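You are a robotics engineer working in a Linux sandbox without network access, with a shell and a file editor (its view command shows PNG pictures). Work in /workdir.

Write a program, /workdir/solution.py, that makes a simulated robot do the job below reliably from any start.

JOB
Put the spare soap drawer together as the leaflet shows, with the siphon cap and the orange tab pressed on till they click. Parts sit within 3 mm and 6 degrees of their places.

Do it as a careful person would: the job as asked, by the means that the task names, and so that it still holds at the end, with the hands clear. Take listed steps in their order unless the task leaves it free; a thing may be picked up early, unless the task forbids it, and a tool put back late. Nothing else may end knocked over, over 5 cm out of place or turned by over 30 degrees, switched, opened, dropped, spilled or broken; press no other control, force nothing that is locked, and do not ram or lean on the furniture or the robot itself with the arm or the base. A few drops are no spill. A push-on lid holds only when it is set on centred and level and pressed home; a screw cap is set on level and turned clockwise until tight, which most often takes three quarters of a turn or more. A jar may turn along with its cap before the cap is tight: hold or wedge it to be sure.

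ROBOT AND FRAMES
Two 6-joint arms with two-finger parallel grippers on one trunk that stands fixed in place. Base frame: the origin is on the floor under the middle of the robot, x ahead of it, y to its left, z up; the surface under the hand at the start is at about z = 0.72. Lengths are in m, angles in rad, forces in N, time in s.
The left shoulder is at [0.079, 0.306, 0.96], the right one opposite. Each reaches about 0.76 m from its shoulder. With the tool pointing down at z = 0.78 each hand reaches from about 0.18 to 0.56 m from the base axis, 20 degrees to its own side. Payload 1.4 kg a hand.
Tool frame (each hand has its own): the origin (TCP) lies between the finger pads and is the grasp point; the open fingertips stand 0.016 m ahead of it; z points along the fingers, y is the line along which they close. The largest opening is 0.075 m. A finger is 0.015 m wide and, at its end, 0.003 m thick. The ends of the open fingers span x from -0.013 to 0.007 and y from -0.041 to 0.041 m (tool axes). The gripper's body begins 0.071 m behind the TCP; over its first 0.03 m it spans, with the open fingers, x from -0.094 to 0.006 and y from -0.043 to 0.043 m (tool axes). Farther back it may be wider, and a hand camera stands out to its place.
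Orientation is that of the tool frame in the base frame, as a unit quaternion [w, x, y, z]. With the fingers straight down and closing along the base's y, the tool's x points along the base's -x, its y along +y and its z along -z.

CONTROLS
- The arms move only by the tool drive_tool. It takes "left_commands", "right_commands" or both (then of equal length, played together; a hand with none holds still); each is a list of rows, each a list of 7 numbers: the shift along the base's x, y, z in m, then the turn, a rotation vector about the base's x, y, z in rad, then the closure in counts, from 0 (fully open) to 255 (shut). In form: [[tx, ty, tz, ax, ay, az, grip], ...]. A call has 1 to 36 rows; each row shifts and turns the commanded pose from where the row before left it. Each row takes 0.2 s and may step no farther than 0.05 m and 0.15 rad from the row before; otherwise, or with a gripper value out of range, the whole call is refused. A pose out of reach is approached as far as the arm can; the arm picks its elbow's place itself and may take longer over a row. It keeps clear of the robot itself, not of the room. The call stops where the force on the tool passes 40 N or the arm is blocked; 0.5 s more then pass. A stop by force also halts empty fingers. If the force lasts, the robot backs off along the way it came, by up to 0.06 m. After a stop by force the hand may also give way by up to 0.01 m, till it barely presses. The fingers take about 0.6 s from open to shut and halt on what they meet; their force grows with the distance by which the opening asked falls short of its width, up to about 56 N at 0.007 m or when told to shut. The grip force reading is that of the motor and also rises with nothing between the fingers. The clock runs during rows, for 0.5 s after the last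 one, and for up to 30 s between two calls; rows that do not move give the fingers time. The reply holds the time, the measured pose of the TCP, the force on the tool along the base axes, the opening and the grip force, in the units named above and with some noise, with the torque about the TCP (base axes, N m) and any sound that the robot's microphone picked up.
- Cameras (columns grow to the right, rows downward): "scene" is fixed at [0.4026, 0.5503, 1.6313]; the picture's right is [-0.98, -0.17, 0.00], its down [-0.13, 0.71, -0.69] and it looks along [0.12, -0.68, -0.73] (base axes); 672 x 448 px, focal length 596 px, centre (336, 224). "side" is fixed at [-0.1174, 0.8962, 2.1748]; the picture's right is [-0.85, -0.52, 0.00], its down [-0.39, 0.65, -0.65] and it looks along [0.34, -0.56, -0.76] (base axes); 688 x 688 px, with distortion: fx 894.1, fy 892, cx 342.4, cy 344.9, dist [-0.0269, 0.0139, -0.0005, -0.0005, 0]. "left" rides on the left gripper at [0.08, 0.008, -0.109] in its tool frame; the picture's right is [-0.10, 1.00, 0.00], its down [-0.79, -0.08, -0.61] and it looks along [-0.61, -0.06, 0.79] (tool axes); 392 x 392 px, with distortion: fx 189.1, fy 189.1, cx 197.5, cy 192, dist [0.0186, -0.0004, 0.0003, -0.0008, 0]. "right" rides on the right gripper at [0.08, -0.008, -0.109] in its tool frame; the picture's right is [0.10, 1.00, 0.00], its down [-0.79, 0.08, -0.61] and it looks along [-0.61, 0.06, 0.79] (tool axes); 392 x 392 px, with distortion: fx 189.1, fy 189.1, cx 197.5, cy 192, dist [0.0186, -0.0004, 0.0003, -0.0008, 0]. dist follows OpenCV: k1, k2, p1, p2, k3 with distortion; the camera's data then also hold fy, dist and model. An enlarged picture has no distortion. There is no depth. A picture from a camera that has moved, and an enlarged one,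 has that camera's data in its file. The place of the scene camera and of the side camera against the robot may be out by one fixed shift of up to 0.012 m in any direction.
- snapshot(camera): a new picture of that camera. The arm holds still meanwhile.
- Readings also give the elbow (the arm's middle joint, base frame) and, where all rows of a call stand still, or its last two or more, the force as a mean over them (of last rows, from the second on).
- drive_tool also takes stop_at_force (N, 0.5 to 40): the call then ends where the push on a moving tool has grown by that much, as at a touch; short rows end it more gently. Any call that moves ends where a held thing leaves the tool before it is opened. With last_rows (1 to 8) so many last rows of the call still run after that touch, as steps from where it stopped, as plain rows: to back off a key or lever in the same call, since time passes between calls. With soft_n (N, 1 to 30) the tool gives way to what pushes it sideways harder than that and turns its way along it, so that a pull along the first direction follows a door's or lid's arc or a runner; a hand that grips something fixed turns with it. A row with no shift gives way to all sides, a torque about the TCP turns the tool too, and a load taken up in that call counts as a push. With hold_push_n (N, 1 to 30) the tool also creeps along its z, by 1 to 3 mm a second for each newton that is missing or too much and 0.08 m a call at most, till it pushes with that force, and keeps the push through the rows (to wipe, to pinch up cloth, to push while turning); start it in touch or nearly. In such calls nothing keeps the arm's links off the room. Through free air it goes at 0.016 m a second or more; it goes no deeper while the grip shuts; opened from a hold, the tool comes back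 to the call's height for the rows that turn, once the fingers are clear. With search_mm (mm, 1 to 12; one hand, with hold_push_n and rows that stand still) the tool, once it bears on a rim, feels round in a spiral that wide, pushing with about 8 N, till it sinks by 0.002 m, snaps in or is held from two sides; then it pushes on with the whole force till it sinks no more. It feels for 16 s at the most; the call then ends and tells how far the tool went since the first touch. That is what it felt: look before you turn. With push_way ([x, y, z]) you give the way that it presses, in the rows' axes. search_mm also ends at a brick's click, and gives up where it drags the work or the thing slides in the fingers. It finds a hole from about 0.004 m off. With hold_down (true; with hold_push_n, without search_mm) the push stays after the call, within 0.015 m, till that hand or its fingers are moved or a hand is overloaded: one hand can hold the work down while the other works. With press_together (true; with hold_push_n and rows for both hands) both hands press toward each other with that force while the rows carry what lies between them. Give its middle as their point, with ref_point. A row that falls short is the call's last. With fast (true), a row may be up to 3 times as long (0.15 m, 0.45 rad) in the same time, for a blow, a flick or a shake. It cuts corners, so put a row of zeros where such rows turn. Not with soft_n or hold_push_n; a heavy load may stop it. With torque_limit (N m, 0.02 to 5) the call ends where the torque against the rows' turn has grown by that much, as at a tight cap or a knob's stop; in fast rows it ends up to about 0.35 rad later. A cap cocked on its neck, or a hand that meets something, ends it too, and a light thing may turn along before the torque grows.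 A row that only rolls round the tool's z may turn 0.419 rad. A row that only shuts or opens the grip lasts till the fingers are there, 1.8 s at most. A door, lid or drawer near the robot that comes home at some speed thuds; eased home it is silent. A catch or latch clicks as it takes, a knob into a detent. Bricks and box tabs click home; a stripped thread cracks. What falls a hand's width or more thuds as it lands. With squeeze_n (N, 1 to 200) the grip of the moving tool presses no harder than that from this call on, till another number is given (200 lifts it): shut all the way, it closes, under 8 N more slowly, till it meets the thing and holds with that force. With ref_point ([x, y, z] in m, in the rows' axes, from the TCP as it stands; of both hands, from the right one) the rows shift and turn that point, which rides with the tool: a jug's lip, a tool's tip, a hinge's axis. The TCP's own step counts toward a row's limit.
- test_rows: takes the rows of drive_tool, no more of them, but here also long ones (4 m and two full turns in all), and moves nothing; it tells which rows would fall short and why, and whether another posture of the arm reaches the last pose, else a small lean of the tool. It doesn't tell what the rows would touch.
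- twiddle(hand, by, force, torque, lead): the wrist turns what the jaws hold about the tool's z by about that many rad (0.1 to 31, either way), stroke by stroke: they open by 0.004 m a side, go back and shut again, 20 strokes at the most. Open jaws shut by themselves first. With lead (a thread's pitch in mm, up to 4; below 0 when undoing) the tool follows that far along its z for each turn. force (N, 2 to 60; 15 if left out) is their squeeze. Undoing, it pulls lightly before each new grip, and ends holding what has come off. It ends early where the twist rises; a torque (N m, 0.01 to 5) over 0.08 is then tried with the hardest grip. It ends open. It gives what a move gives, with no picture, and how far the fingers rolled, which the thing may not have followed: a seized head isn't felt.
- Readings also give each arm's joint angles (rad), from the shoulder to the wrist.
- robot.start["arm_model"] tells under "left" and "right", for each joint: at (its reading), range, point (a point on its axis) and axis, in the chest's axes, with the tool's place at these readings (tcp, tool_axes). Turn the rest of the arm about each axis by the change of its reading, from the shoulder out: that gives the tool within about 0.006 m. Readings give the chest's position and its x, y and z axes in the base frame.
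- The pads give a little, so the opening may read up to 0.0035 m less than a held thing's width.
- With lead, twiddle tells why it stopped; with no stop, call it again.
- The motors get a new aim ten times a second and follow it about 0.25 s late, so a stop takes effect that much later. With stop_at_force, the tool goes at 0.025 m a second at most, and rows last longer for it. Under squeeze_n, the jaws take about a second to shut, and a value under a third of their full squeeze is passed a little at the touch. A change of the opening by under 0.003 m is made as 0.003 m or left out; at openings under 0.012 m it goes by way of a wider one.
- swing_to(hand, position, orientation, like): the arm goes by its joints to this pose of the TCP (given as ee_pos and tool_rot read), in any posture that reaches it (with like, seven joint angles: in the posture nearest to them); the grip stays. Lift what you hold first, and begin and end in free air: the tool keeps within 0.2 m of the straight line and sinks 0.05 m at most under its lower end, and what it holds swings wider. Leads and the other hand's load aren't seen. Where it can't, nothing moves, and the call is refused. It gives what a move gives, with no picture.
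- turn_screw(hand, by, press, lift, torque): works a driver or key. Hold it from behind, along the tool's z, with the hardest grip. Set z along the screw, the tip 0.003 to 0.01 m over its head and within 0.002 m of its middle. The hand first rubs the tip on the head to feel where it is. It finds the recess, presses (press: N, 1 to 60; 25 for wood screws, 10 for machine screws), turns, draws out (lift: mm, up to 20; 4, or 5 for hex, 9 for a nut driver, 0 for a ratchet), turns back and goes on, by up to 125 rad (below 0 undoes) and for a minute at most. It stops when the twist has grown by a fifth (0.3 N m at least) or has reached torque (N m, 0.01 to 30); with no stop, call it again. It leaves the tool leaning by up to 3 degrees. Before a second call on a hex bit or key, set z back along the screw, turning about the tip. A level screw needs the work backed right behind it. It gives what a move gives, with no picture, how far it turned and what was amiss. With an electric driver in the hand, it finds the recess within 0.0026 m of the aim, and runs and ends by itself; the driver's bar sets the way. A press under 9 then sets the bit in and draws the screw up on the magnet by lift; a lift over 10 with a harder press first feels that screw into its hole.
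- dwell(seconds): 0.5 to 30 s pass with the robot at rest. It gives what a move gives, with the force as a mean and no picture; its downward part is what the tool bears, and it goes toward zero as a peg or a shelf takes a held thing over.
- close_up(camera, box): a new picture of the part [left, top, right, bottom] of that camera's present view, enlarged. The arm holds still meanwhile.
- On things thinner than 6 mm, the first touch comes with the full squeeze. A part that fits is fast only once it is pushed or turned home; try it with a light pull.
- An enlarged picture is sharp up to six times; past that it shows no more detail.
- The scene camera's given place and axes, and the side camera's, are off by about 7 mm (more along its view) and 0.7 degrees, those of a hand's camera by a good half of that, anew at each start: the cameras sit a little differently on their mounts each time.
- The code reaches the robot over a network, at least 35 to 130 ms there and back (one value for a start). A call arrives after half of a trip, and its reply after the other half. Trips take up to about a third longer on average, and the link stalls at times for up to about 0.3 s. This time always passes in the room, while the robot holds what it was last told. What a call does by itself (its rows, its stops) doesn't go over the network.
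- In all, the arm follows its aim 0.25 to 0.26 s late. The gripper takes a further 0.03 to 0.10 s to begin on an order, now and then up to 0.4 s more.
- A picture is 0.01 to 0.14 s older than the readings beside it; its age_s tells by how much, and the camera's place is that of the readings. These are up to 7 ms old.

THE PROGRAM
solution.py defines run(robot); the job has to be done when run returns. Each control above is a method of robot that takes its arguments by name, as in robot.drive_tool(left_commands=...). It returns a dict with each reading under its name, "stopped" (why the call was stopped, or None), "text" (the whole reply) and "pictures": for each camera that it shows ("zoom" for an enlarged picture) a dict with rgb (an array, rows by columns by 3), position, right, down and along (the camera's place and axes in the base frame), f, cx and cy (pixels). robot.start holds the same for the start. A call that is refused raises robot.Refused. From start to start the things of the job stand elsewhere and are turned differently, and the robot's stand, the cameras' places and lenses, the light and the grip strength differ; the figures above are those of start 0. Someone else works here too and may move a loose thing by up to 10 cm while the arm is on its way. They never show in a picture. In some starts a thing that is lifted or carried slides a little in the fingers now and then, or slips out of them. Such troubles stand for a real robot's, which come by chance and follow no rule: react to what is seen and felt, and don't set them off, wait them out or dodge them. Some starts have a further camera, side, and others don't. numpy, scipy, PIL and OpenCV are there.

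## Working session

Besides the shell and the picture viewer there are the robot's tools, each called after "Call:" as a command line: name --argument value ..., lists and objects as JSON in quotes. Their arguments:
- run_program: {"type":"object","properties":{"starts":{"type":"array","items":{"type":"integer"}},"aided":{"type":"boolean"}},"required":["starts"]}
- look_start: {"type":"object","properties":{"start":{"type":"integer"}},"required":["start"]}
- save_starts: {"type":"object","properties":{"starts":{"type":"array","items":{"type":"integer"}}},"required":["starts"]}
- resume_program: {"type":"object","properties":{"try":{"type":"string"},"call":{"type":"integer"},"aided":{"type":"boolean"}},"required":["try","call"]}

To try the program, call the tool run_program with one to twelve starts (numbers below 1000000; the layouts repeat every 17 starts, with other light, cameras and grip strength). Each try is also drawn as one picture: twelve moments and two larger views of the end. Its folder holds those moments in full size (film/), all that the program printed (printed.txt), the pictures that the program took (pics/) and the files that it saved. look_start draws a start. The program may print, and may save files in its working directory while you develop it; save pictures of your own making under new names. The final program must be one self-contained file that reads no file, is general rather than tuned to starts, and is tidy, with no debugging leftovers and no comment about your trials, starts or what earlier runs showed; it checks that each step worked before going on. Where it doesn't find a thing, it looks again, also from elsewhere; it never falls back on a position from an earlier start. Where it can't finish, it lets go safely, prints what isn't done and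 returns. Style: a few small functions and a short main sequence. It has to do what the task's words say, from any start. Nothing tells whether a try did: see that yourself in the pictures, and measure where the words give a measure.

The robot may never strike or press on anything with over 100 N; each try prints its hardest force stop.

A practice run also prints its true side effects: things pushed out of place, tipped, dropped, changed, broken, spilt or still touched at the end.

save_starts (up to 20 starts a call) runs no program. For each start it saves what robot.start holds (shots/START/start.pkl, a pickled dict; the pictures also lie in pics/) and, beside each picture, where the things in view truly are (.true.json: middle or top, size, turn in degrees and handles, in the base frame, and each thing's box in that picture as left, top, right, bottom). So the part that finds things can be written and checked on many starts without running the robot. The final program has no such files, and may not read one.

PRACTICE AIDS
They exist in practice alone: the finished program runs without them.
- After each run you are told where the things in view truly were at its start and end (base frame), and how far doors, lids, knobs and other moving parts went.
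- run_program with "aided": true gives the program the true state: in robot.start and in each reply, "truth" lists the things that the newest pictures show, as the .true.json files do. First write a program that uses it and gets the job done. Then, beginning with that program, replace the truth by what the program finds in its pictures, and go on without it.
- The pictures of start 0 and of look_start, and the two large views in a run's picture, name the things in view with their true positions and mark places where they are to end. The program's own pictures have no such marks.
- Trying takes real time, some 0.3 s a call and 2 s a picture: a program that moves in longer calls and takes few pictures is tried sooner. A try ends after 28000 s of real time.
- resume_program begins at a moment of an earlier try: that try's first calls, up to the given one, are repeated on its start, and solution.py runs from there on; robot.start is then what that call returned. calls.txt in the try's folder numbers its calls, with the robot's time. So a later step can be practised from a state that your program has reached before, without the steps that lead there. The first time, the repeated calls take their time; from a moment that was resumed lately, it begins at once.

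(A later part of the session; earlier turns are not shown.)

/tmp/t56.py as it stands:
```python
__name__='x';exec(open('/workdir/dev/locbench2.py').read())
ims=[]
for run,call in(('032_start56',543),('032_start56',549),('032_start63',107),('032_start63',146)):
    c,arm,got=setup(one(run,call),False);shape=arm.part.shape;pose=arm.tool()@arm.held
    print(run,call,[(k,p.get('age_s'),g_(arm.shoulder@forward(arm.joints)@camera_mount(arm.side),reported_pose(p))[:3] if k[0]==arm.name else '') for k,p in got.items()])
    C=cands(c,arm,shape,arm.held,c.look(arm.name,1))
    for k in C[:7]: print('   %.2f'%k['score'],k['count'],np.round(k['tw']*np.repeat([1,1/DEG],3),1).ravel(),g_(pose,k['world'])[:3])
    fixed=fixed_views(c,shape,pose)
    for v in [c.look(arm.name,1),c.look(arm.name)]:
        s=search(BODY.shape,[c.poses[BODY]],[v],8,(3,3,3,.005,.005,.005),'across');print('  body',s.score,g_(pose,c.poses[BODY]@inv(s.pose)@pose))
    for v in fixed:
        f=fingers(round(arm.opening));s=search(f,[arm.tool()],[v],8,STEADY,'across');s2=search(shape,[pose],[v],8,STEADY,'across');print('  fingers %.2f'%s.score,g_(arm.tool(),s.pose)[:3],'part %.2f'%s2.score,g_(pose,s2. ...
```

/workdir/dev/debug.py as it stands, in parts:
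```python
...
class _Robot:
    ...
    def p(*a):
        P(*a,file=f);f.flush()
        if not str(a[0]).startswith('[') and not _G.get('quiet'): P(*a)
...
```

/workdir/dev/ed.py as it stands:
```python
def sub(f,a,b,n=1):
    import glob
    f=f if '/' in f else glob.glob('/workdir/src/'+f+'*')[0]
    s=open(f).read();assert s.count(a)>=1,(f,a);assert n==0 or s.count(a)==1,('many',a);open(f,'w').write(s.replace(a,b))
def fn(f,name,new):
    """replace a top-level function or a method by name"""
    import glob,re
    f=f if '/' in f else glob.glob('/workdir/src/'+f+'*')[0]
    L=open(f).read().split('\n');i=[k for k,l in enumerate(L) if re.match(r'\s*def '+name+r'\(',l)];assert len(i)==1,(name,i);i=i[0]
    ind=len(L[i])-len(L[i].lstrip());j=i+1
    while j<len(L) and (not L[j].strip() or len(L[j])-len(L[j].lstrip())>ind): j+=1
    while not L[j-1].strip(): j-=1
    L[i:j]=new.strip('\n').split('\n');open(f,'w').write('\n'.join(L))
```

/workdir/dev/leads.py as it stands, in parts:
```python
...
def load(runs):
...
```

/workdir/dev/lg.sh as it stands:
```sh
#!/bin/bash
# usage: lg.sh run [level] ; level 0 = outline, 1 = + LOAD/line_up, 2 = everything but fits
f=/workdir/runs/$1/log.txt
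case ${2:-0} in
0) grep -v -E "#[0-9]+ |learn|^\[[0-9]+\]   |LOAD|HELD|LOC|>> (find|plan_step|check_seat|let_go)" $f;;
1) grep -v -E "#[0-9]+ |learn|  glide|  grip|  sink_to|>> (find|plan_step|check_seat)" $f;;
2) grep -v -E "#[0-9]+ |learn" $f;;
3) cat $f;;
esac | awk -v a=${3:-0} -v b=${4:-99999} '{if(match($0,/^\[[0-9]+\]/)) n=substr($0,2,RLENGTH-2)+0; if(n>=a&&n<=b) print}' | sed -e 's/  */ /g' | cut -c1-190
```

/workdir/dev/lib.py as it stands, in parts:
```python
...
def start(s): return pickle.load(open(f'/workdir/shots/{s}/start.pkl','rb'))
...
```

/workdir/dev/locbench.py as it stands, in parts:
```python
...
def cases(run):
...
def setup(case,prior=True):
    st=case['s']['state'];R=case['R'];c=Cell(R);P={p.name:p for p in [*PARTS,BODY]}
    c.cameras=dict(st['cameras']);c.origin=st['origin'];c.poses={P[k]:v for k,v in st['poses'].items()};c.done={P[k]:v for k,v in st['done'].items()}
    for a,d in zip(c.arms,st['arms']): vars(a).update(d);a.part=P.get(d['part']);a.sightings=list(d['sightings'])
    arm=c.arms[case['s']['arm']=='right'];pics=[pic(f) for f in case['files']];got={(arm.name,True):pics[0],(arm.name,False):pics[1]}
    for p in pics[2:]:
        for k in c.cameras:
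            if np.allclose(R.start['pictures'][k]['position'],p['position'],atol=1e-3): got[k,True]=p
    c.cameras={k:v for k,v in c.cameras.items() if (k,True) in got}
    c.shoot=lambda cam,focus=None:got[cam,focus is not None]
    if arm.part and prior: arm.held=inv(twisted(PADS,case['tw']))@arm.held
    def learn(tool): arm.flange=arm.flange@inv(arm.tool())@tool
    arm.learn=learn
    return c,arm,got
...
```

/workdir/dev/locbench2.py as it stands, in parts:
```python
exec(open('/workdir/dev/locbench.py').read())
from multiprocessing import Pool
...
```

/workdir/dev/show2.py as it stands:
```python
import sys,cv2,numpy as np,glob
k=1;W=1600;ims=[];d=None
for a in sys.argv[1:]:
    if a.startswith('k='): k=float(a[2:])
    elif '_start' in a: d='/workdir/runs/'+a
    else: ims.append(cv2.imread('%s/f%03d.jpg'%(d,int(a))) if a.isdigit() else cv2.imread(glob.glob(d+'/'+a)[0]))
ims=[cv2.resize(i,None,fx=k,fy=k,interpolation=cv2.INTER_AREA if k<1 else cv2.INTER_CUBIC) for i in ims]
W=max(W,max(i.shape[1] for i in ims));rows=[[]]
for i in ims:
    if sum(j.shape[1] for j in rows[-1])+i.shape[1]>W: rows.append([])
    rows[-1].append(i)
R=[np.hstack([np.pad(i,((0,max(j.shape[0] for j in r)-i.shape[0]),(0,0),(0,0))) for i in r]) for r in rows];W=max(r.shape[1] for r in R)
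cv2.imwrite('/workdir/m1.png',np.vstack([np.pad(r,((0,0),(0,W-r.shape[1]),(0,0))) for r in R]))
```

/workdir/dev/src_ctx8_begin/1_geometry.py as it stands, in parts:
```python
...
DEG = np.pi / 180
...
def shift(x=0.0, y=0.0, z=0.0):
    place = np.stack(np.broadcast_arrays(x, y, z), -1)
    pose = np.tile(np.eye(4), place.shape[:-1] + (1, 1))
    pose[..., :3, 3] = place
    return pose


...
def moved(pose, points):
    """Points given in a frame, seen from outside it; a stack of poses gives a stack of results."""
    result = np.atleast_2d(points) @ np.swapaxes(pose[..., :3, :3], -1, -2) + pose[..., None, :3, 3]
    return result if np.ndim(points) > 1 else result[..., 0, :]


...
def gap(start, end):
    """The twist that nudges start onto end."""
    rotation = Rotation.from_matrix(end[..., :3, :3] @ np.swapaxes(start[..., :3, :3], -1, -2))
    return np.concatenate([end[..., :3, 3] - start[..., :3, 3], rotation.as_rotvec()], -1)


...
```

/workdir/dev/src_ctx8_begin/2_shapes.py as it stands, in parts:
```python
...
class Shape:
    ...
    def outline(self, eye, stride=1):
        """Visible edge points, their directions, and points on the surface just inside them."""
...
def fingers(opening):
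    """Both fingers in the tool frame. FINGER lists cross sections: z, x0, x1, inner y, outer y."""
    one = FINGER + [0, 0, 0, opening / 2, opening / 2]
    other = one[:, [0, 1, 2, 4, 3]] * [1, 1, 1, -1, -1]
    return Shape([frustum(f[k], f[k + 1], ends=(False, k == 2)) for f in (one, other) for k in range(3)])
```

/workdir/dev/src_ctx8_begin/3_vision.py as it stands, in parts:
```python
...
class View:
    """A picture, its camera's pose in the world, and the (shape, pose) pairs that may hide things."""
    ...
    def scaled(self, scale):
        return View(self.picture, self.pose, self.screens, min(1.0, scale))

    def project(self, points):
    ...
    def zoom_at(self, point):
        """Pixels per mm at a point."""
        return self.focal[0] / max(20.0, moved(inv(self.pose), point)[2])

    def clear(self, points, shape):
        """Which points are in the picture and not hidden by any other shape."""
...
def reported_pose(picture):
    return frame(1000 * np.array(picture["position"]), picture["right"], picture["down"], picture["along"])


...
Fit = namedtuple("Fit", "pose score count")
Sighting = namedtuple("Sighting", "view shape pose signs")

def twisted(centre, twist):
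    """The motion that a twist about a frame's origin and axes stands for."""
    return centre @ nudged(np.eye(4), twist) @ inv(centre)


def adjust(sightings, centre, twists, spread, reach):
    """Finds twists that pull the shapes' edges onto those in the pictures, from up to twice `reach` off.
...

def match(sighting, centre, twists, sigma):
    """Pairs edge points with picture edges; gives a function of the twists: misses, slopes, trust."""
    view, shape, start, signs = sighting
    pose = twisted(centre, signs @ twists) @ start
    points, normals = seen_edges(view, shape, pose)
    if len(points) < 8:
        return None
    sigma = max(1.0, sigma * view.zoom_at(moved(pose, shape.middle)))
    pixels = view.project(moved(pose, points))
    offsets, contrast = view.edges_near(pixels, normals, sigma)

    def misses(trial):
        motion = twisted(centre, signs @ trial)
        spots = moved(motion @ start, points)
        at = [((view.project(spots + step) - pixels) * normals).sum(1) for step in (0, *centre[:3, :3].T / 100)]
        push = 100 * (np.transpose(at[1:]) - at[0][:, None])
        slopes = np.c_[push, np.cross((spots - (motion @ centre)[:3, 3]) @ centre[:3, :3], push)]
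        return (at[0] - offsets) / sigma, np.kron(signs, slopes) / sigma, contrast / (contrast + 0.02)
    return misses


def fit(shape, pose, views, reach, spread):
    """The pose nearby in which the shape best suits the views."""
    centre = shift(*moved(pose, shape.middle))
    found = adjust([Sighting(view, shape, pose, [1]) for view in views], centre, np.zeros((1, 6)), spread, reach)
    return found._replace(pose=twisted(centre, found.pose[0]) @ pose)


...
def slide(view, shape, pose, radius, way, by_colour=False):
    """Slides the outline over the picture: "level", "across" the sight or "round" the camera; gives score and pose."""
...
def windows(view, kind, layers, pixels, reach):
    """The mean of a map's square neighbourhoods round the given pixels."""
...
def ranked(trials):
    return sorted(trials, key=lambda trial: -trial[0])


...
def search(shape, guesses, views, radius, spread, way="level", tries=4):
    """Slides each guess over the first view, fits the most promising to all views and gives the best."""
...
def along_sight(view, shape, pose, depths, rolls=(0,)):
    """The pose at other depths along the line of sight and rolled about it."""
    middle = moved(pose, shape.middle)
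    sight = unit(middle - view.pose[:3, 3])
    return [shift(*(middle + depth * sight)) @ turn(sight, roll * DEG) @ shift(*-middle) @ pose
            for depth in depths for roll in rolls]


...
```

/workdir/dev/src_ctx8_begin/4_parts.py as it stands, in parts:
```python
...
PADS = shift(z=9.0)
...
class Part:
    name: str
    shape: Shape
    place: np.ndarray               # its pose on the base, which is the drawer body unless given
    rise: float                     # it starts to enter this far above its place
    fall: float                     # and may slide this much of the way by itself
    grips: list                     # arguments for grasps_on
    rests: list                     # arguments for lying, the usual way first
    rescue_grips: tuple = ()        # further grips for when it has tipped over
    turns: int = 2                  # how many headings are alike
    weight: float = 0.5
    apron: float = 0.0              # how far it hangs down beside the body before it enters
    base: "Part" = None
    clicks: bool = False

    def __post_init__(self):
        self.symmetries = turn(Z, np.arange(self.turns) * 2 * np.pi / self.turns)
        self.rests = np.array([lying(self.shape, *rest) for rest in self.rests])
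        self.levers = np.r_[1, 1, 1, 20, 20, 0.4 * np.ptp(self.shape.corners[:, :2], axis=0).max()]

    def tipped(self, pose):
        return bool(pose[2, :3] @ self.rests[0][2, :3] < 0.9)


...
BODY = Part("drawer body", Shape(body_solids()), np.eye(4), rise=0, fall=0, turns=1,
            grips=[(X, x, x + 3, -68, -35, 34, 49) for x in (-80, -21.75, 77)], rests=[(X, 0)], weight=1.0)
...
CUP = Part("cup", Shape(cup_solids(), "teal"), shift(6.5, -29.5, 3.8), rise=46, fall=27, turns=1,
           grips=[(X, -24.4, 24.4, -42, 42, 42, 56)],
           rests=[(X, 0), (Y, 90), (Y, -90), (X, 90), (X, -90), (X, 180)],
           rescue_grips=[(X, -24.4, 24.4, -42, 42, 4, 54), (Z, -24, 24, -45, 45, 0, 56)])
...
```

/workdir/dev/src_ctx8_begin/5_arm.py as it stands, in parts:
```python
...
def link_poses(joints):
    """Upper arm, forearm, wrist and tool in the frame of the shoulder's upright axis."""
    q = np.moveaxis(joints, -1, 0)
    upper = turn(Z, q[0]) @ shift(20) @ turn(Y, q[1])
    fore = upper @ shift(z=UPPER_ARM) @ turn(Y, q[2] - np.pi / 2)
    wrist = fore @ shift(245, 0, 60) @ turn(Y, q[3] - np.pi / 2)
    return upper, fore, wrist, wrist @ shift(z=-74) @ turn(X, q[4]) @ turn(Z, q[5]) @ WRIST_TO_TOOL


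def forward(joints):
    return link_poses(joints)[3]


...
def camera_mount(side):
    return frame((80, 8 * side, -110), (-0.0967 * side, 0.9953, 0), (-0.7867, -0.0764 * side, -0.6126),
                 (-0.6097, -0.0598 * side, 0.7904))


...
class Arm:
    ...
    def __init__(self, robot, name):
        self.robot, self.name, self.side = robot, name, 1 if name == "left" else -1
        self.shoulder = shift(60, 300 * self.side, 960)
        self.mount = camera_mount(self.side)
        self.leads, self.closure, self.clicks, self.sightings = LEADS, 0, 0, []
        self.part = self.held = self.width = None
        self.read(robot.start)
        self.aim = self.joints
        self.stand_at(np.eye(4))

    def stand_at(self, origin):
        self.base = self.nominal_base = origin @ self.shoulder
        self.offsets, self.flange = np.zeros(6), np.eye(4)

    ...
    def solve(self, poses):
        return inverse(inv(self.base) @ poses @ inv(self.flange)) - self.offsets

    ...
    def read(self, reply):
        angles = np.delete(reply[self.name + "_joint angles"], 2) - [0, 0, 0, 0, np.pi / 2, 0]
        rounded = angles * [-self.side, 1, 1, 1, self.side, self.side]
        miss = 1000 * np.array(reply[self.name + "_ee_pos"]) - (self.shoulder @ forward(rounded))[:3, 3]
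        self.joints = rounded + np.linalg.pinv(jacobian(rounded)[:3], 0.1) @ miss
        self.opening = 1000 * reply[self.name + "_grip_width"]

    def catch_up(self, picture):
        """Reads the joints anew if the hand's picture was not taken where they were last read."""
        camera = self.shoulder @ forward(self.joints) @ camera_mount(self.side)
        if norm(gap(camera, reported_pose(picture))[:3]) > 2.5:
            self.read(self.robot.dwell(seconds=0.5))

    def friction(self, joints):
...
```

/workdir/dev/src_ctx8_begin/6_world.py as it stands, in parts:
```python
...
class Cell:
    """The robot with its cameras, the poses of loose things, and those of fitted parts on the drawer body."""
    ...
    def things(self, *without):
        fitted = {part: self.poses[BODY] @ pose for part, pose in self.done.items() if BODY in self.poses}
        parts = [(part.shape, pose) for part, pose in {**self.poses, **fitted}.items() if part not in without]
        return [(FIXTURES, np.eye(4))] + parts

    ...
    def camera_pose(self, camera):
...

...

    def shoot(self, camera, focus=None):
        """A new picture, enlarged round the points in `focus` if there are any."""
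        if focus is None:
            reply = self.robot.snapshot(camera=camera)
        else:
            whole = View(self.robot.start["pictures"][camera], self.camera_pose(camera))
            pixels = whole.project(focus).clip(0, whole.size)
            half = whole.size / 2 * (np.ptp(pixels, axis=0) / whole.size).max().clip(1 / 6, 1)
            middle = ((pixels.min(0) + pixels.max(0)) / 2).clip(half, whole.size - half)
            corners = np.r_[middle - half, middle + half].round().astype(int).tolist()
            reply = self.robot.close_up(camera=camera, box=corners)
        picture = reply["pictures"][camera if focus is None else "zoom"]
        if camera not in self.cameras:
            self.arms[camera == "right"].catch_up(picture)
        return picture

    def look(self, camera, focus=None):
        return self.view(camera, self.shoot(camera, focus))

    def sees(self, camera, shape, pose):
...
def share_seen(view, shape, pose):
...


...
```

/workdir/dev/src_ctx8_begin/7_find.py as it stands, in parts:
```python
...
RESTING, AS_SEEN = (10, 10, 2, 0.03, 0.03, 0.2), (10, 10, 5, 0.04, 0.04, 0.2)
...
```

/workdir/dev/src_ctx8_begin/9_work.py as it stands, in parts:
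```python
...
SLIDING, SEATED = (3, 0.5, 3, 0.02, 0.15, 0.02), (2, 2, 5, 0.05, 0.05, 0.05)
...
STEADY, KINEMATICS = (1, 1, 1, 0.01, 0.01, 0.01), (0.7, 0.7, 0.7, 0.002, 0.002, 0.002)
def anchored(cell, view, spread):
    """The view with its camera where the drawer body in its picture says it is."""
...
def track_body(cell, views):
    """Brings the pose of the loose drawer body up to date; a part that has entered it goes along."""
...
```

```bash
cd /workdir && python3 - <<'P'
exec(open('dev/ed.py').read())
sub('4','base: "Part" = None','base: object = None')
P
python3 /tmp/t56.py | sed 's/  */ /g'
```

```text
032_start56 543 [(('right', True), 0.04, array([-0.6, 0.1, 0.4])), (('right', False), 0.017, array([-0.6, 0.1, 0.4])), (('scene', True), 0.023, '')]
 0.74 751 [ 1.2 1.5 -0.4 -0. 0.1 0.1 -0. -0. -0. -0. -0.1 0. ] [-1.5 -1.2 -0.5]
 0.74 751 [ 1.2 1.5 -0.4 -0. 0.1 0.1 -0. -0. -0. -0. -0.1 0.1] [-1.5 -1.2 -0.5]
 0.74 751 [ 1.2 1.5 -0.4 -0. 0.1 0.1 -0. -0. -0. -0. -0.1 0.1] [-1.5 -1.2 -0.5]
 0.74 750 [ 1.2 1.5 -0.4 -0. 0.1 0. -0. -0. -0. -0.1 -0.2 0.1] [-1.6 -1.1 -0.5]
 0.74 749 [ 1.2 1.5 -0.4 -0. 0.1 0. -0. -0. -0. -0.1 -0.2 0.1] [-1.6 -1.1 -0.5]
 0.74 751 [ 1.2 1.5 -0.4 -0. 0.1 0. -0. -0. -0. -0.1 -0.2 0.1] [-1.6 -1.1 -0.5]
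 0.74 749 [ 1.2 1.5 -0.4 -0. 0.1 0.1 -0. -0. -0. -0.1 -0.2 0.1] [-1.6 -1.1 -0.5]
 body 0.81903124 [-1.6 -1.4 -0.6 -0.1 0.1 -0. ]
 body 0.76644397 [-1.8 -1.6 -0.3 -0. -0. 0. ]
 fingers 0.80 [-1.4 -0.9 -1. ] part 0.78 [-1. -1.2 -0.9]
032_start56 549 [(('right', True), 0.016, array([-0.4, 0.1, 0.9])), (('right', False), 0.036, array([-0.4, 0.1, 0.9])), (('scene', True), 0.042, '')]
 0.60 681 [ 1.4 1.1 0.6 -0. 0.1 0. -0.2 0. 0.3 -0.1 0. -0. ] [-1.2 -0.4 -1.5]
 0.59 680 [ 1.4 1.2 0.5 -0. 0.1 0. -0. 0. 0.1 -0. 0.1 -0. ] [-1.2 -0.6 -1.4]
 0.50 723 [ 3. 1.9 0.1 -0. 0. 0.1 0.5 -0.1 -0.9 0.1 0. 0. ] [-1.8 -3.1 -1.7]
 0.60 682 [ 1.4 1.1 0.5 -0. 0.1 0. 0.2 -0.1 0.8 -0.1 1.8 0.2] [-1.1 -0.8 -1.9]
 0.60 682 [ 1.5 1.1 0.5 -0. 0. 0. 0.8 0. -0.2 -0.2 2.3 -0. ] [-1.2 -2.1 -1.7]
 0.46 689 [ 2.3 1.6 1.4 -0. -0. 0.1 2.9 0.3 -0.8 -0.1 5.8 -0.2] [-1.9 -4.9 -3.6]
 0.41 653 [ 0.1 -0.3 0.1 0. 0. -0.1 7.1 0. 1.7 -0.1 4.6 0. ] [ 0.2 -5.2 -5.9]
 body 0.79892826 [-1.6 -1.8 -2.4 -0. 0.2 -0. ]
 body 0.6513714 [-1.4 -0.5 -1.5 -0.3 -0. -0.1]
 fingers 0.82 [-1.8 -3.1 -1. ] part 0.41 [-6.5 -5.1 -6.5]
032_start63 107 [(('left', True), 0.123, array([ 1. , -1.1, 1.3])), (('left', False), 0.14, array([ 1.2, -1.1, 1.7])), (('scene', True), 0.125, ''), (('side', True), 0.116, '')]
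 0.62 2333 [-0.1 -0.1 0.4 0. -0.1 0.1 0.8 0.2 -1.1 -0.2 0.4 -0.1] [-1.2 0.2 0.4]
 0.69 2348 [-1.9 1.1 -1.3 -0.2 0. 0.2 0.3 0. -0.9 -0.2 -0.1 -0. ] [0.5 1.6 2.6]
 0.69 2348 [-1.9 1.1 -1.3 -0.2 0. 0.2 0.3 0. -0.9 -0.2 -0.1 -0. ] [0.5 1.6 2.6]
 0.62 2331 [-0.1 -0.2 0.4 0. -0.1 0.1 0.7 0.2 -1.1 -0.1 0.6 -0.1] [-1.4 0.1 0.4]
 0.69 2348 [-1.9 1.1 -1.2 -0.2 0. 0.2 0.3 0. -1. -0.2 -0.2 0. ] [0.6 1.6 2.7]
 0.69 2348 [-1.9 1.1 -1.2 -0.2 0. 0.2 0.3 0. -1. -0.2 -0.2 0. ] [0.6 1.6 2.7]
 0.64 2335 [-0.2 0. 0.5 0.1 -0.1 0.1 -1.4 0.9 -2.8 -0.7 -0.1 0.3] [0.5 1.6 2.8]
 body 0.88268846 [ 0.5 -0.1 -0.3 0.1 -0. -0.1]
 body 0.85783505 [ 1. 1.3 2.1 0.4 -0.1 -0.1]
 fingers 0.84 [1.6 0.9 1.8] part 0.91 [1.9 1.2 1.7]
 fingers 0.78 [1.3 1.6 1.9] part 0.89 [1.1 2.1 2.1]
032_start63 146 [(('left', True), 0.135, array([-0.4, -0.5, -1.9])), (('left', False), 0.132, array([-0.6, -0.4, -2.3])), (('scene', True), 0.127, ''), (('side', True), 0.141, '')]
 0.45 2348 [-0.2 -1.3 -0. 0.1 0.1 0. -0.3 -0. 0.4 0. -0.4 -0. ] [ 0.8 -1.5 -0.2]
 0.68 2407 [ 3. -3.4 0.7 -0. -0. -0.1 0.5 -0.1 1.7 0.5 0. -0.2] [-2.2 -4.1 -3.6]
 0.69 2407 [ 3. -3.4 0.7 -0. -0. -0.2 0.4 -0.1 1.6 0.5 0. -0.1] [-2.1 -4.1 -3.6]
 0.44 2348 [-0.2 -1.3 -0.1 0.1 0.1 0. -0.2 -0. 0.4 -0. -0.7 -0. ] [ 1. -1.4 -0.1]
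 0.69 2407 [ 3. -3.4 0.6 -0. -0. -0.1 0.4 -0.1 1.8 0.5 0.2 -0.2] [-2.2 -4.1 -3.7]
 0.68 2407 [ 3. -3.4 0.6 -0. -0. -0.1 0.4 -0.1 1.8 0.5 0.2 -0.2] [-2.2 -4.1 -3.7]
 0.42 2365 [-0.1 -1.1 -0.2 0.2 0.2 0. 4.1 -0.2 1. -0.1 -0.8 0.8] [-2.6 -0.9 -2.5]
 body 0.88574517 [-1.2 -3. -2.1 -0.4 0.1 -0. ]
 body 0.8781514 [-1.6 -3.9 -3.4 -0.6 0.2 0. ]
 fingers 0.90 [-2.9 -3.1 -2.7] part 0.82 [-3.4 -4. -2.9]
 fingers 0.80 [-1.5 -3. -4.1] part 0.84 [-1.7 -3.7 -4.1]
```

```bash
cd /workdir && cat > /tmp/cr.py <<'P'
exec(open('/workdir/dev/locbench.py').read())
D=[]
for run in [r.split('/')[-1] for r in sorted(glob.glob('/workdir/runs/032_start*'))]:
    E={}
    for k in cases(run):
        a=k['s']['state']['arms'][k['s']['arm']=='right'];T=a['shoulder']@forward(a['joints'])
        g=[(inv(T)@reported_pose(json.load(open(f+'.json'))))[:3,3] for f in k['files'][:2]]
        E.setdefault(a['name'],[]).append((a['joints'][2],*g[0],*g[1]))
    for n,e in E.items():
        e=np.array(e);m=np.median(e[:,1:4],0);print(run,n,m,end=' | ')
        D+=list(np.c_[e[:,0],norm(e[:,1:4]-m,axis=1),norm(e[:,4:]-e[:,1:4],axis=1)])
    print()
D=np.array(D)
for a,b in((0,.6),(.6,.7),(.7,.8),(.8,1),(1,3)):
    d=D[(D[:,0]>a)&(D[:,0]<=b)];print(a,b,len(d),np.percentile(d[:,1],[50,80,90,100]),np.percentile(d[:,2],[50,80,90,100]))
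s=start(1);c=Cell(type('R',(),dict(start=s)))
for a in c.arms: print((inv(a.shoulder@forward(a.joints))@reported_pose(s['pictures'][a.name]))[:3,3])
P
python3 /tmp/cr.py
```

```text
032_start51 right [  79.91   -7.75 -110.82] | 
032_start52 left [  79.77    8.22 -109.15] | 032_start52 right [  79.88   -7.8  -110.91] | 
032_start55 left [  79.73    8.22 -109.11] | 032_start55 right [  79.9    -7.86 -110.95] | 
032_start56 left [  79.83    8.21 -109.16] | 032_start56 right [  79.87   -7.81 -110.86] | 
032_start58 left [  79.76    8.2  -109.14] | 032_start58 right [  79.85   -7.86 -110.81] | 
032_start59 right [  79.88   -7.87 -110.85] | 
032_start63 left [  79.72    8.12 -109.07] | 032_start63 right [  79.83   -7.79 -110.83] | 
032_start64 right [  79.89   -7.79 -110.79] | 032_start64 left [  79.74    8.3  -109.15] | 
032_start65 right [  79.86   -7.81 -110.86] | 
032_start66 left [  79.75    8.23 -109.13] | 032_start66 right [  79.85   -7.75 -110.87] | 
0 0.6 4 [0.82 1.46 1.53 1.6 ] [0.14 0.29 0.37 0.46]
0.6 0.7 11 [0.24 0.56 1.38 2.13] [0.   0.1  0.45 1.07]
0.7 0.8 23 [0.21 0.35 0.44 2.  ] [0.   0.1  0.13 1.04]
0.8 1 158 [0.25 0.38 0.53 1.39] [0.1  0.14 0.22 1.47]
1 3 107 [0.23 0.34 0.38 2.09] [0.   0.1  0.14 0.54]
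[  79.84    8.22 -109.27]
[  79.69   -7.61 -110.84]
```

```bash
cd /workdir && cat dev/ed.py && python3 - <<'P'
exec(open('dev/ed.py').read())
sub('5','''        self.aim = self.joints
        self.stand_at(np.eye(4))
''','''        self.aim, self.reported_mount = self.joints, self.mount_as_reported(robot.start["pictures"][name])
        self.stand_at(np.eye(4))
''')
sub('5','''    def catch_up(self, picture):
        """Reads the joints anew if the hand's picture was not taken where they were last read."""
        camera = self.shoulder @ forward(self.joints) @ camera_mount(self.side)
        if norm(gap(camera, reported_pose(picture))[:3]) > 2.5:
            self.read(self.robot.dwell(seconds=0.5))
''','''    def mount_as_reported(self, picture):
        return (inv(self.shoulder @ forward(self.joints)) @ reported_pose(picture))[:3, 3]

    def has_crept(self, picture):
        """Whether the hand's picture was taken off where the joints were last read; if so, reads them anew."""
        crept = norm(self.mount_as_reported(picture) - self.reported_mount) > 0.9
        if crept:
            self.read(self.robot.dwell(seconds=1.0))
        return crept
''')
sub('6','''    def shoot(self, camera, focus=None):
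        """A new picture, enlarged round the points in `focus` if there are any."""
        if focus is None:
            reply = self.robot.snapshot(camera=camera)
        else:
            whole = View(self.robot.start["pictures"][camera], self.camera_pose(camera))
            pixels = whole.project(focus).clip(0, whole.size)
            half = whole.size / 2 * (np.ptp(pixels, axis=0) / whole.size).max().clip(1 / 6, 1)
            middle = ((pixels.min(0) + pixels.max(0)) / 2).clip(half, whole.size - half)
            corners = np.r_[middle - half, middle + half].round().astype(int).tolist()
            reply = self.robot.close_up(camera=camera, box=corners)
        picture = reply["pictures"][camera if focus is None else "zoom"]
        if camera not in self.cameras:
            self.arms[camera == "right"].catch_up(picture)
        return picture

    def look(self, camera, focus=None):
        return self.view(camera, self.shoot(camera, focus))
''','''    def shoot(self, camera, focus=None):
        """A new picture, enlarged round the points in `focus` if there are any."""
        if focus is None:
            return self.robot.snapshot(camera=camera)["pictures"][camera]
        whole = View(self.robot.start["pictures"][camera], self.camera_pose(camera))
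        pixels = whole.project(focus).clip(0, whole.size)
        half = whole.size / 2 * (np.ptp(pixels, axis=0) / whole.size).max().clip(1 / 6, 1)
        middle = ((pixels.min(0) + pixels.max(0)) / 2).clip(half, whole.size - half)
        corners = np.r_[middle - half, middle + half].round().astype(int).tolist()
        return self.robot.close_up(camera=camera, box=corners)["pictures"]["zoom"]

    def look(self, camera, focus=None):
        for _ in range(3):
            picture = self.shoot(camera, focus)
            if camera in self.cameras or not self.arms[camera == "right"].has_crept(picture):
                break
        return self.view(camera, picture)
''')
fn('3','adjust','''def adjust(sightings, centre, spread, reach, twist=np.zeros(6)):
    """Finds the twist that pulls the shapes' edges onto those in the pictures, from up to twice `reach` off.

    Each shape moves by the twist times its sign; `spread` tells how large the twist may well be.
    """
    stiffness, found = np.diag(1 / np.square(spread)), Fit(twist, 0.0, 0)
    for sigma in np.r_[np.geomspace(reach, 0.3, 3 + int(2 * np.log2(reach / 0.3))), 0.3]:
        matches = [m for m in (match(sighting, centre, twist, sigma) for sighting in sightings) if m]
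        for _ in range(3 * bool(matches)):
            miss, slopes, trust = map(np.concatenate, zip(*(m(twist) for m in matches)))
            pull = slopes.T * 0.3 * trust / (1 + 4 * miss ** 2)
            twist = twist - np.linalg.solve(pull @ slopes + stiffness, pull @ miss + stiffness @ twist)
            found = Fit(twist, np.mean(trust * (abs(miss) < 1)), len(miss))
    return found._replace(pose=twisted(centre, found.pose))
''')
sub('3','"view shape pose signs")','"view shape pose sign", defaults=[1])')
sub('3','''def match(sighting, centre, twists, sigma):
    """Pairs edge points with picture edges; gives a function of the twists: misses, slopes, trust."""
    view, shape, start, signs = sighting
    pose = twisted(centre, signs @ twists) @ start''','''def match(sighting, centre, twist, sigma):
    """Pairs edge points with picture edges; gives a function of the twist: misses, slopes, trust."""
    view, shape, start, sign = sighting
    pose = twisted(centre, sign * twist) @ start''')
sub('3','twisted(centre, signs @ trial)','twisted(centre, sign * trial)')
sub('3','np.kron(signs, slopes) / sigma','sign * slopes / sigma')
sub('3','''    centre = shift(*moved(pose, shape.middle))
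    found = adjust([Sighting(view, shape, pose, [1]) for view in views], centre, np.zeros((1, 6)), spread, reach)
    return found._replace(pose=twisted(centre, found.pose[0]) @ pose)''','''    found = adjust([Sighting(view, shape, pose) for view in views], shift(*moved(pose, shape.middle)), spread, reach)
    return found._replace(pose=found.pose @ pose)''')
sub('3','''def adjust(sightings, centre, spread, reach, twist=np.zeros(6)):
    """Finds the twist that pulls the shapes' edges onto those in the pictures, from up to twice `reach` off.

    Each shape moves by the twist times its sign; `spread` tells how large the twist may well be.
    """
    stiffness, found = np.diag(1 / np.square(spread)), Fit(twist, 0.0, 0)''','''def adjust(sightings, centre, spread, reach, motion=np.eye(4)):
    """Finds the motion that pulls the shapes' edges onto those in the pictures, from up to twice `reach` off.

    Shapes with a sign of -1 move the other way; `spread` tells how large the twist about `centre` may well be.
    """
    stiffness, found = np.diag(1 / np.square(spread)), Fit(motion, 0.0, 0)
    twist = gap(np.eye(4), inv(centre) @ motion @ centre)''')
sub('3','''            found = Fit(twist, np.mean(trust * (abs(miss) < 1)), len(miss))
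    return found._replace(pose=twisted(centre, found.pose))''','''            found = Fit(twisted(centre, twist), np.mean(trust * (abs(miss) < 1)), len(miss))
    return found''')
P
cat > dev/locbench3.py <<'P'
exec(open('/workdir/dev/locbench.py').read())
from multiprocessing import Pool
cv2.setNumThreads(1)
def locate2(cell, arm, close_up):
    tool, hand = arm.tool(), fingers(round(arm.opening))
    whole, body = cell.look(arm.name), cell.poses[BODY]
    fixed=[cell.look(k,1) for k in cell.cameras]
    if fixed: track_body(cell,fixed)
    fixed=[anchored(cell,v,STEADY) for v in fixed];body=cell.poses[BODY]
    scenery = [(BODY.shape, body)] + [(part.shape, body @ lie) for part, lie in cell.done.items() if part is CUP]
    sightings = ([Sighting(view, *thing, -1) for view in (whole, close_up) for thing in scenery]
                 + [Sighting(view, hand, tool) for view in fixed])
    motions = [np.eye(4), anchored(cell, whole, AS_SEEN).pose @ inv(whole.pose)]
    if fixed:
        motions.append(search(hand, along_sight(fixed[0],hand,tool,(-6,-3,0,3,6)), fixed, 12, STEADY, "across").pose @ inv(tool))
    seen = max((adjust(sightings, tool@PADS, KINEMATICS, 1.2, motion) for motion in motions), key=evidence)
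    arm.learn(seen.pose @ tool)
    return [cell.view(arm.name,close_up.picture)]+[View(v.picture,v.pose,cell.view(arm.name,close_up.picture).screens) for v in fixed],seen.score
def cands(arm,views):
    shape, tool = arm.part.shape, arm.tool()
    pads, pose = tool @ PADS, tool @ arm.held
    for v in views: v.screens=[s for s in v.screens if s[0] is not shape]
    sightings = [Sighting(view, shape, pose) for view in views]
    coarse = views[0].scaled(0.9 / views[0].zoom_at(pads[:3, 3]))
    trials = [slide(coarse, shape, twisted(pads, [0, 0, 0, 0, swing * DEG, 0]) @ pose, 15, "round",True) for swing in range(-42, 43, 3)]
    starts=[pose]+[shift(z=-d)@pose for d in (3,6,9)]+[t for _,t in ranked(trials)[:6]]+along_sight(views[0],shape,pose,(-6,-3,3,6))
    out=[]
    for st in starts:
        s=adjust(sightings,pads,SLIDING,2.0 if out else 1.5,st@inv(pose));P=s.pose@pose;T=[]
        for view in views:
            pts,_,inner=shape.outline(moved(inv(P),view.pose[:3,3]));ok=view.clear(moved(P,pts),shape)
            if ok.any(): T+=[float(windows(view,shape.colour,0,view.project(moved(P,(pts+inner)[ok]/2)),0).max())]*ok.sum()
        out.append(dict(held=inv(tool)@P,world=P,score=s.score,count=s.count,tint=np.mean(T or [0]),tw=gap(np.eye(4),inv(pads)@s.pose@pads),nf=len(views)-1))
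    s=adjust(sightings,pads,STEADY,1.2);P=s.pose@pose
    out.append(dict(out[0],held=inv(tool)@P,world=P,score=s.score,count=s.count,tw=gap(np.eye(4),inv(pads)@s.pose@pads)))
    return out
merit=lambda c:c['score']-1/np.sqrt(c['count']+1)+.5*c['tint']-.03*norm(c['tw']/SLIDING)
OLD={(r['run'],r['call']):r['true'] for r in pickle.load(open('/tmp/loc.pkl','rb'))}
def job(run):
    res=[];rng=np.random.default_rng(1)
    for i,k in enumerate(cases(run)):
        if (run,k['call']) not in OLD: continue
        c,arm,got=setup(k,False);T0=arm.tool()
        views,sc=locate2(c,arm,c.look(arm.name,1));world=OLD[run,k['call']];true=inv(arm.tool())@world
        for big in (0,1+i//3%2):
            tw=rng.normal(size=6)*([1,0,1,0,10*DEG,0] if big==2 else [.5,0,.5,0,(2 if big else .7)*DEG,0])
            if big==1: tw[:3]+=rng.uniform(2,9)*arm.tool()[2,:3]*[1,0,1]
            arm.held=twisted(PADS,tw)@true
            C1=cands(arm,views[:1])
            if share_seen(View(views[0].picture,views[0].pose,c.things()),arm.part.shape,arm.tool()@arm.held)>.5: arm.held=max(C1[:10],key=merit)['held']
            res.append(dict(run=run,call=k['call'],part=arm.part.name,big=big,true=world,c1=C1,c=cands(arm,views),sc=sc,d=gap(T0,arm.tool())))
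    return res
if __name__=='__main__':
    runs=[r.split('/')[-1] for r in sorted(glob.glob('/workdir/runs/03[02]_start*'))][5:]
    with Pool(2) as p: R=sum(p.map(job,runs,1),[])
    pickle.dump(R,open('/tmp/loc3.pkl','wb'));print(len(R))
P
export OMP_NUM_THREADS=1 OPENBLAS_NUM_THREADS=1; time python3 dev/locbench3.py
```

```text
def sub(f,a,b,n=1):
    import glob
    f=f if '/' in f else glob.glob('/workdir/src/'+f+'*')[0]
    s=open(f).read();assert s.count(a)>=1,(f,a);assert n==0 or s.count(a)==1,('many',a);open(f,'w').write(s.replace(a,b))
def fn(f,name,new):
    """replace a top-level function or a method by name"""
    import glob,re
    f=f if '/' in f else glob.glob('/workdir/src/'+f+'*')[0]
    L=open(f).read().split('\n');i=[k for k,l in enumerate(L) if re.match(r'\s*def '+name+r'\(',l)];assert len(i)==1,(name,i);i=i[0]
    ind=len(L[i])-len(L[i].lstrip());j=i+1
    while j<len(L) and (not L[j].strip() or len(L[j])-len(L[j].lstrip())>ind): j+=1
    while not L[j-1].strip(): j-=1
    L[i:j]=new.strip('\n').split('\n');open(f,'w').write('\n'.join(L))multiprocessing.pool.RemoteTraceback: 
"""
Traceback (most recent call last):
  File "/workdir/dev/locbench3.py", line 44, in job
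    views,sc=locate2(c,arm,c.look(arm.name,1));world=OLD[run,k['call']];true=inv(arm.tool())@world
                           ~~~~~~^^^^^^^^^^^^
  File "/workdir/src/6_world.py", line 117, in look
    if camera in self.cameras or not self.arms[camera == "right"].has_crept(picture):
                                     ~~~~~~~~~~~~~~~~~~~~~~~~~~~~~~~~~~~~~~^^^^^^^^^
  File "/workdir/src/5_arm.py", line 181, in has_crept
    self.read(self.robot.dwell(seconds=1.0))
              ^^^^^^^^^^^^^^^^
AttributeError: '_Replay' object has no attribute 'dwell'
"""

The above exception was the direct cause of the following exception:

Traceback (most recent call last):
  File "/workdir/dev/locbench3.py", line 55, in <module>
    with Pool(2) as p: R=sum(p.map(job,runs,1),[])
                             ~~~~~^^^^^^^^^^^^
AttributeError: '_Replay' object has no attribute 'dwell'

real	0m1.041s
user	0m1.421s
sys	0m0.096s
```

```bash
cd /workdir && echo "Arm.has_crept=lambda s,p:False" >> dev/locbench.py; export OMP_NUM_THREADS=1 OPENBLAS_NUM_THREADS=1; (python3 dev/locbench3.py > /tmp/lb3.txt 2>&1 &) ; dev/lg.sh 032_start58 1 375 552 | grep -v "HELD\|LOC " | cut -c1-130 | head -70; dev/lg.sh 032_start64 2 510 522 | cut -c1-130
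```

```text
[377] >> seat left
[382] LOAD cap vs entry [ 2.3 3.1 43.8 1.4 -0.3 -0.3]
[395] line_up calls 12 miss 0.50 h 4.2 q [-0.3 0.94 1.22 0.61 -0.69 -0.91]
[398] LOAD cap vs entry [-1.3 1.3 3.7 0.7 3. 0.1]
[402] line_up calls 4 miss 0.74 h 4.6 q [-0.29 0.94 1.26 0.55 -0.74 -0.9 ]
[405] LOAD cap vs entry [-0.7 2.1 4.6 0.7 1.3 0.1]
[418] line_up calls 13 miss 0.31 h 4.4 q [-0.28 0.94 1.28 0.53 -0.77 -0.89]
[421] LOAD cap vs entry [0.1 2.4 4.2 0.4 1.2 0.1]
[432] line_up calls 11 miss 0.65 h 6.2 q [-0.28 0.93 1.3 0.5 -0.79 -0.89]
[435] LOAD cap vs entry [1.1 3. 6.4 0.6 0.4 0.1]
[440] bear calls 2 3 moved [-0.6 1.7 0.3 0.3 -0.2 0. ]
[443] LOAD cap vs entry [ 0.1 0.8 0.8 0. 2.6 -0.1]
[448] bear calls 2 3 moved [-0.1 1.2 0.6 0.4 -0.2 -0.1]
[451] LOAD cap vs entry [ 0.9 1.6 0.8 0. 3.1 -0.5]
[457] line_up calls 6 miss 1.00 h 3.2 q [-0.26 0.92 1.37 0.37 -0.86 -0.86]
[460] LOAD cap vs entry [1.8 1.2 3.3 0.5 0.4 0.1]
[465] bear calls 2 3 moved [-0.6 1.2 0.6 0.4 -0.3 -0.1]
[468] LOAD cap vs entry [ 3.1 1. 1.1 0.3 -0.8 -0.2]
[472] line_up calls 4 miss 0.58 h 4.9 q [-0.25 0.92 1.37 0.38 -0.87 -0.86]
[475] LOAD cap vs entry [ 1.3 1.3 5.1 0.3 -0.1 -0.1]
[480] bear calls 2 3 moved [ 0.4 0.7 0.5 0.2 -0.3 0. ]
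[482] LOAD cap vs entry [ 2.5 1.3 1. 0.1 -1.3 -0.1]
[485] line_up calls 3 miss 1.01 h 4.4 q [-0.26 0.91 1.39 0.37 -0.86 -0.86]
[488] LOAD cap vs entry [ 1.2 -1.1 4.5 0.4 -0.4 0. ]
[493] bear calls 2 3 moved [-1.1 1.5 0.6 0.2 -0.2 0.2]
[495] LOAD cap vs entry [ 1.2 -0.8 0.9 -0.1 -1.3 0.1]
[500] line_up calls 5 miss 0.48 h 4.2 q [-0.25 0.93 1.36 0.39 -0.86 -0.87]
[503] LOAD cap vs entry [ 1.6 3.8 4.3 0.5 -0.4 0. ]
[508] bear calls 2 3 moved [ 0.9 -0.5 0.4 0.2 -0.5 -0.2]
[511] LOAD cap vs entry [ 3. 2.1 0.7 0.1 -2. -0.4]
[514] line_up calls 3 miss 0.91 h 4.3 q [-0.26 0.92 1.36 0.4 -0.84 -0.87]
[517] LOAD cap vs entry [ 0.8 1.3 4.4 0.5 -0.4 -0.1]
[522] LOAD cap vs entry [-0.1 -0. -7.8 -0.2 0. -0. ]
[523] >> let_go left
[528] << check_seat cap MISFIT [-0. 0.1 1.1 0. -0.2 0.1]
[528] ADV cap t=2171
[530] >> press cap
[540] line_up calls 3 miss 1.04 h 4.5 q [-0.47 1.09 0.88 0.88 0.14 0.51]
[545] bear calls 2 6 moved [ 0. -1.3 0.2 -0.1 0.2 -0.1]
[546] TEXT ['heard: snap']
[547] bear calls 2 12 moved [-0.1 1.2 -1.1 0.1 -0.1 0.1]
[552] << check_seat cap MISFIT [ 0.4 0.4 -0.3 0. -0. 0. ]
[552] ADV grid t=2242
[511] glide calls 1 by [ -2.5 -0.1 -24.9] miss [-1. -1.7 -1.8 -0.1 -0.2 0.4]
[512] glide calls 1 by [ 0.9 1.7 -5.2] miss [ 1.2 -0.6 -0.8 -0.2 -0.2 -0.1]
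[512] sink_to calls 0 by 0.8 short -0.8
[514] grip calls 1 0 ->13.4
[515] glide calls 1 by [ 0. 0. 25.] miss [-0.2 -3.3 -6.7 -0.9 -0. 0.1]
[516] HELD f403 0.73/0.73/0.73 0.73 [ 0.6 0.3 -0.9 0.4 0. -0.6] open 13.4
[516] >> seat left
[517] TEXT ['stopped in row 11 (left hand): the held thing left the tool; the commanded pose is now the measured one']
[517] SLIP panel [-303.91 -99.77 41.43]
Trying again: the part slipped out of the fingers.
[517] ADV panel t=1869
[519] >> find panel
[520] glide calls 1 by [ 0. 0. 20.] miss [-0.7 -1.8 -2.2 -0.2 0.1 0. ]
```

```bash
cd /workdir && dev/lg.sh 032_start58 1 375 523 | grep "HELD\|LOC " | cut -c1-130 | head -18; python3 dev/show2.py 032_start58 $(dev/lg.sh 032_start58 1 375 523 | grep "LOC " | awk '{print substr($3,2)}' | sed -n '1p;4p;9p') k=0.7
```

```text
[377] HELD f273 0.90 0.90 [ 0.4 0.2 0.5 -0.7 -1.9 0.7] open 15.0
[380] HELD f274 0.94 0.94 [ 0.1 -0.1 -0.1 -0.2 -0. 0.2] open 15.0
[382] LOC f277 0.81/0.81 0.81 [ 0.7 0.9 0.9 -0.3 0.1 0.4 -0. -0. 0. -0.1 -0. 0.1]
[396] HELD f278 0.85 0.85 [ 0.5 0. 0.1 -0.1 3.3 0. ] open 15.0
[398] LOC f281 0.79/0.79 0.79 [-0.3 -0.5 0.4 -0.2 -0.1 0.2 0. 0. -0. -0. 0. -0. ]
[403] HELD f282 0.82 0.82 [-0.3 -0. 0. -0. 1.4 0. ] open 15.0
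[405] LOC f285 0.81/0.81 0.81 [ 0.4 -0. -0.1 -0.1 0. -0. -0. -0. 0. -0. 0. 0. ]
[419] HELD f286 0.81 0.81 [-0.3 -0. 0.2 -0. 1.2 0. ] open 15.0
[421] LOC f289 0.80/0.80 0.80 [ 0.5 0.6 -0.2 -0.1 -0. -0. -0. -0. 0. -0. 0. 0. ]
[433] HELD f290 0.81 0.81 [-0.3 -0. 0.3 0. 0.7 -0. ] open 15.0
[435] LOC f293 0.79/0.79 0.79 [ 0.2 0.4 -0.4 -0.1 0. -0. -0. -0. 0. -0. 0. 0. ]
[441] HELD f294 0.86 0.86 [-0.8 0. -0.2 -0. 2.6 0. ] open 15.0
[443] LOC f297 0.77/0.77 0.77 [-0.5 -0.8 0.7 -0. 0. 0. -0. -0. 0. -0. 0. 0. ]
[449] HELD f298 0.92 0.92 [-0. -0.1 0.1 0. 1.3 -0. ] open 15.0
[451] LOC f301 0.79/0.79 0.79 [ 0.3 0.6 -0.4 0. -0. -0. -0. -0. 0. -0. 0. 0. ]
[458] HELD f302 0.83 0.83 [-0.6 -0. 0.3 -0. 0.6 0. ] open 15.0
[460] LOC f305 0.80/0.80 0.80 [ 0.3 -0.2 -0.4 -0. -0. 0. 0.2 -0. 0.2 -0. -0. 0. ]
[466] HELD f306 0.87 0.87 [-0.2 -0.1 0.3 0.1 -0.2 -0.1] open 15.0
```

View /workdir/m1.png

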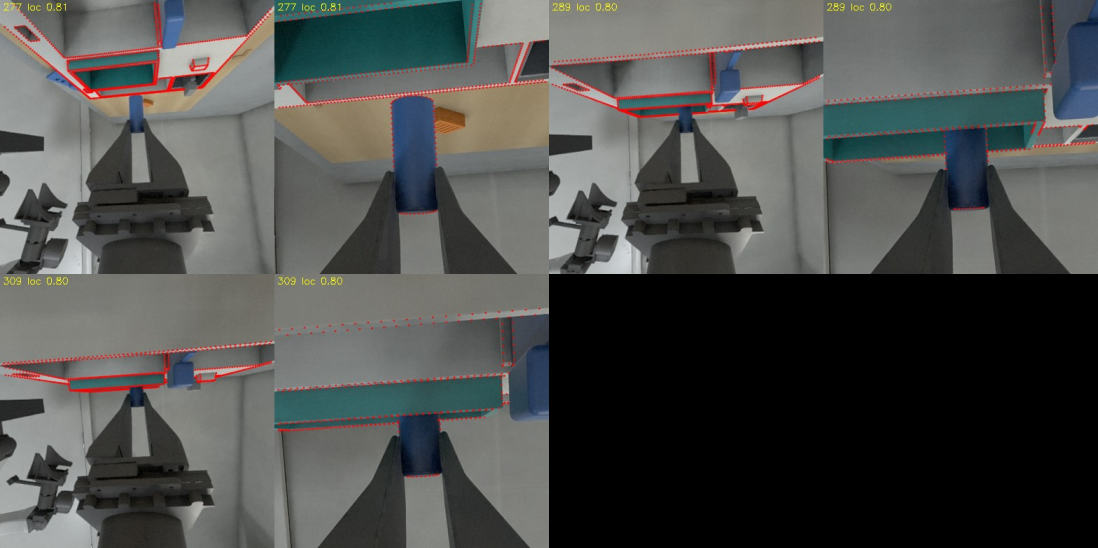

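```bash
cd /workdir && while pgrep -f locbench3 >/dev/null; do sleep 5; done; cat /tmp/lb3.txt
```

```text
244
```

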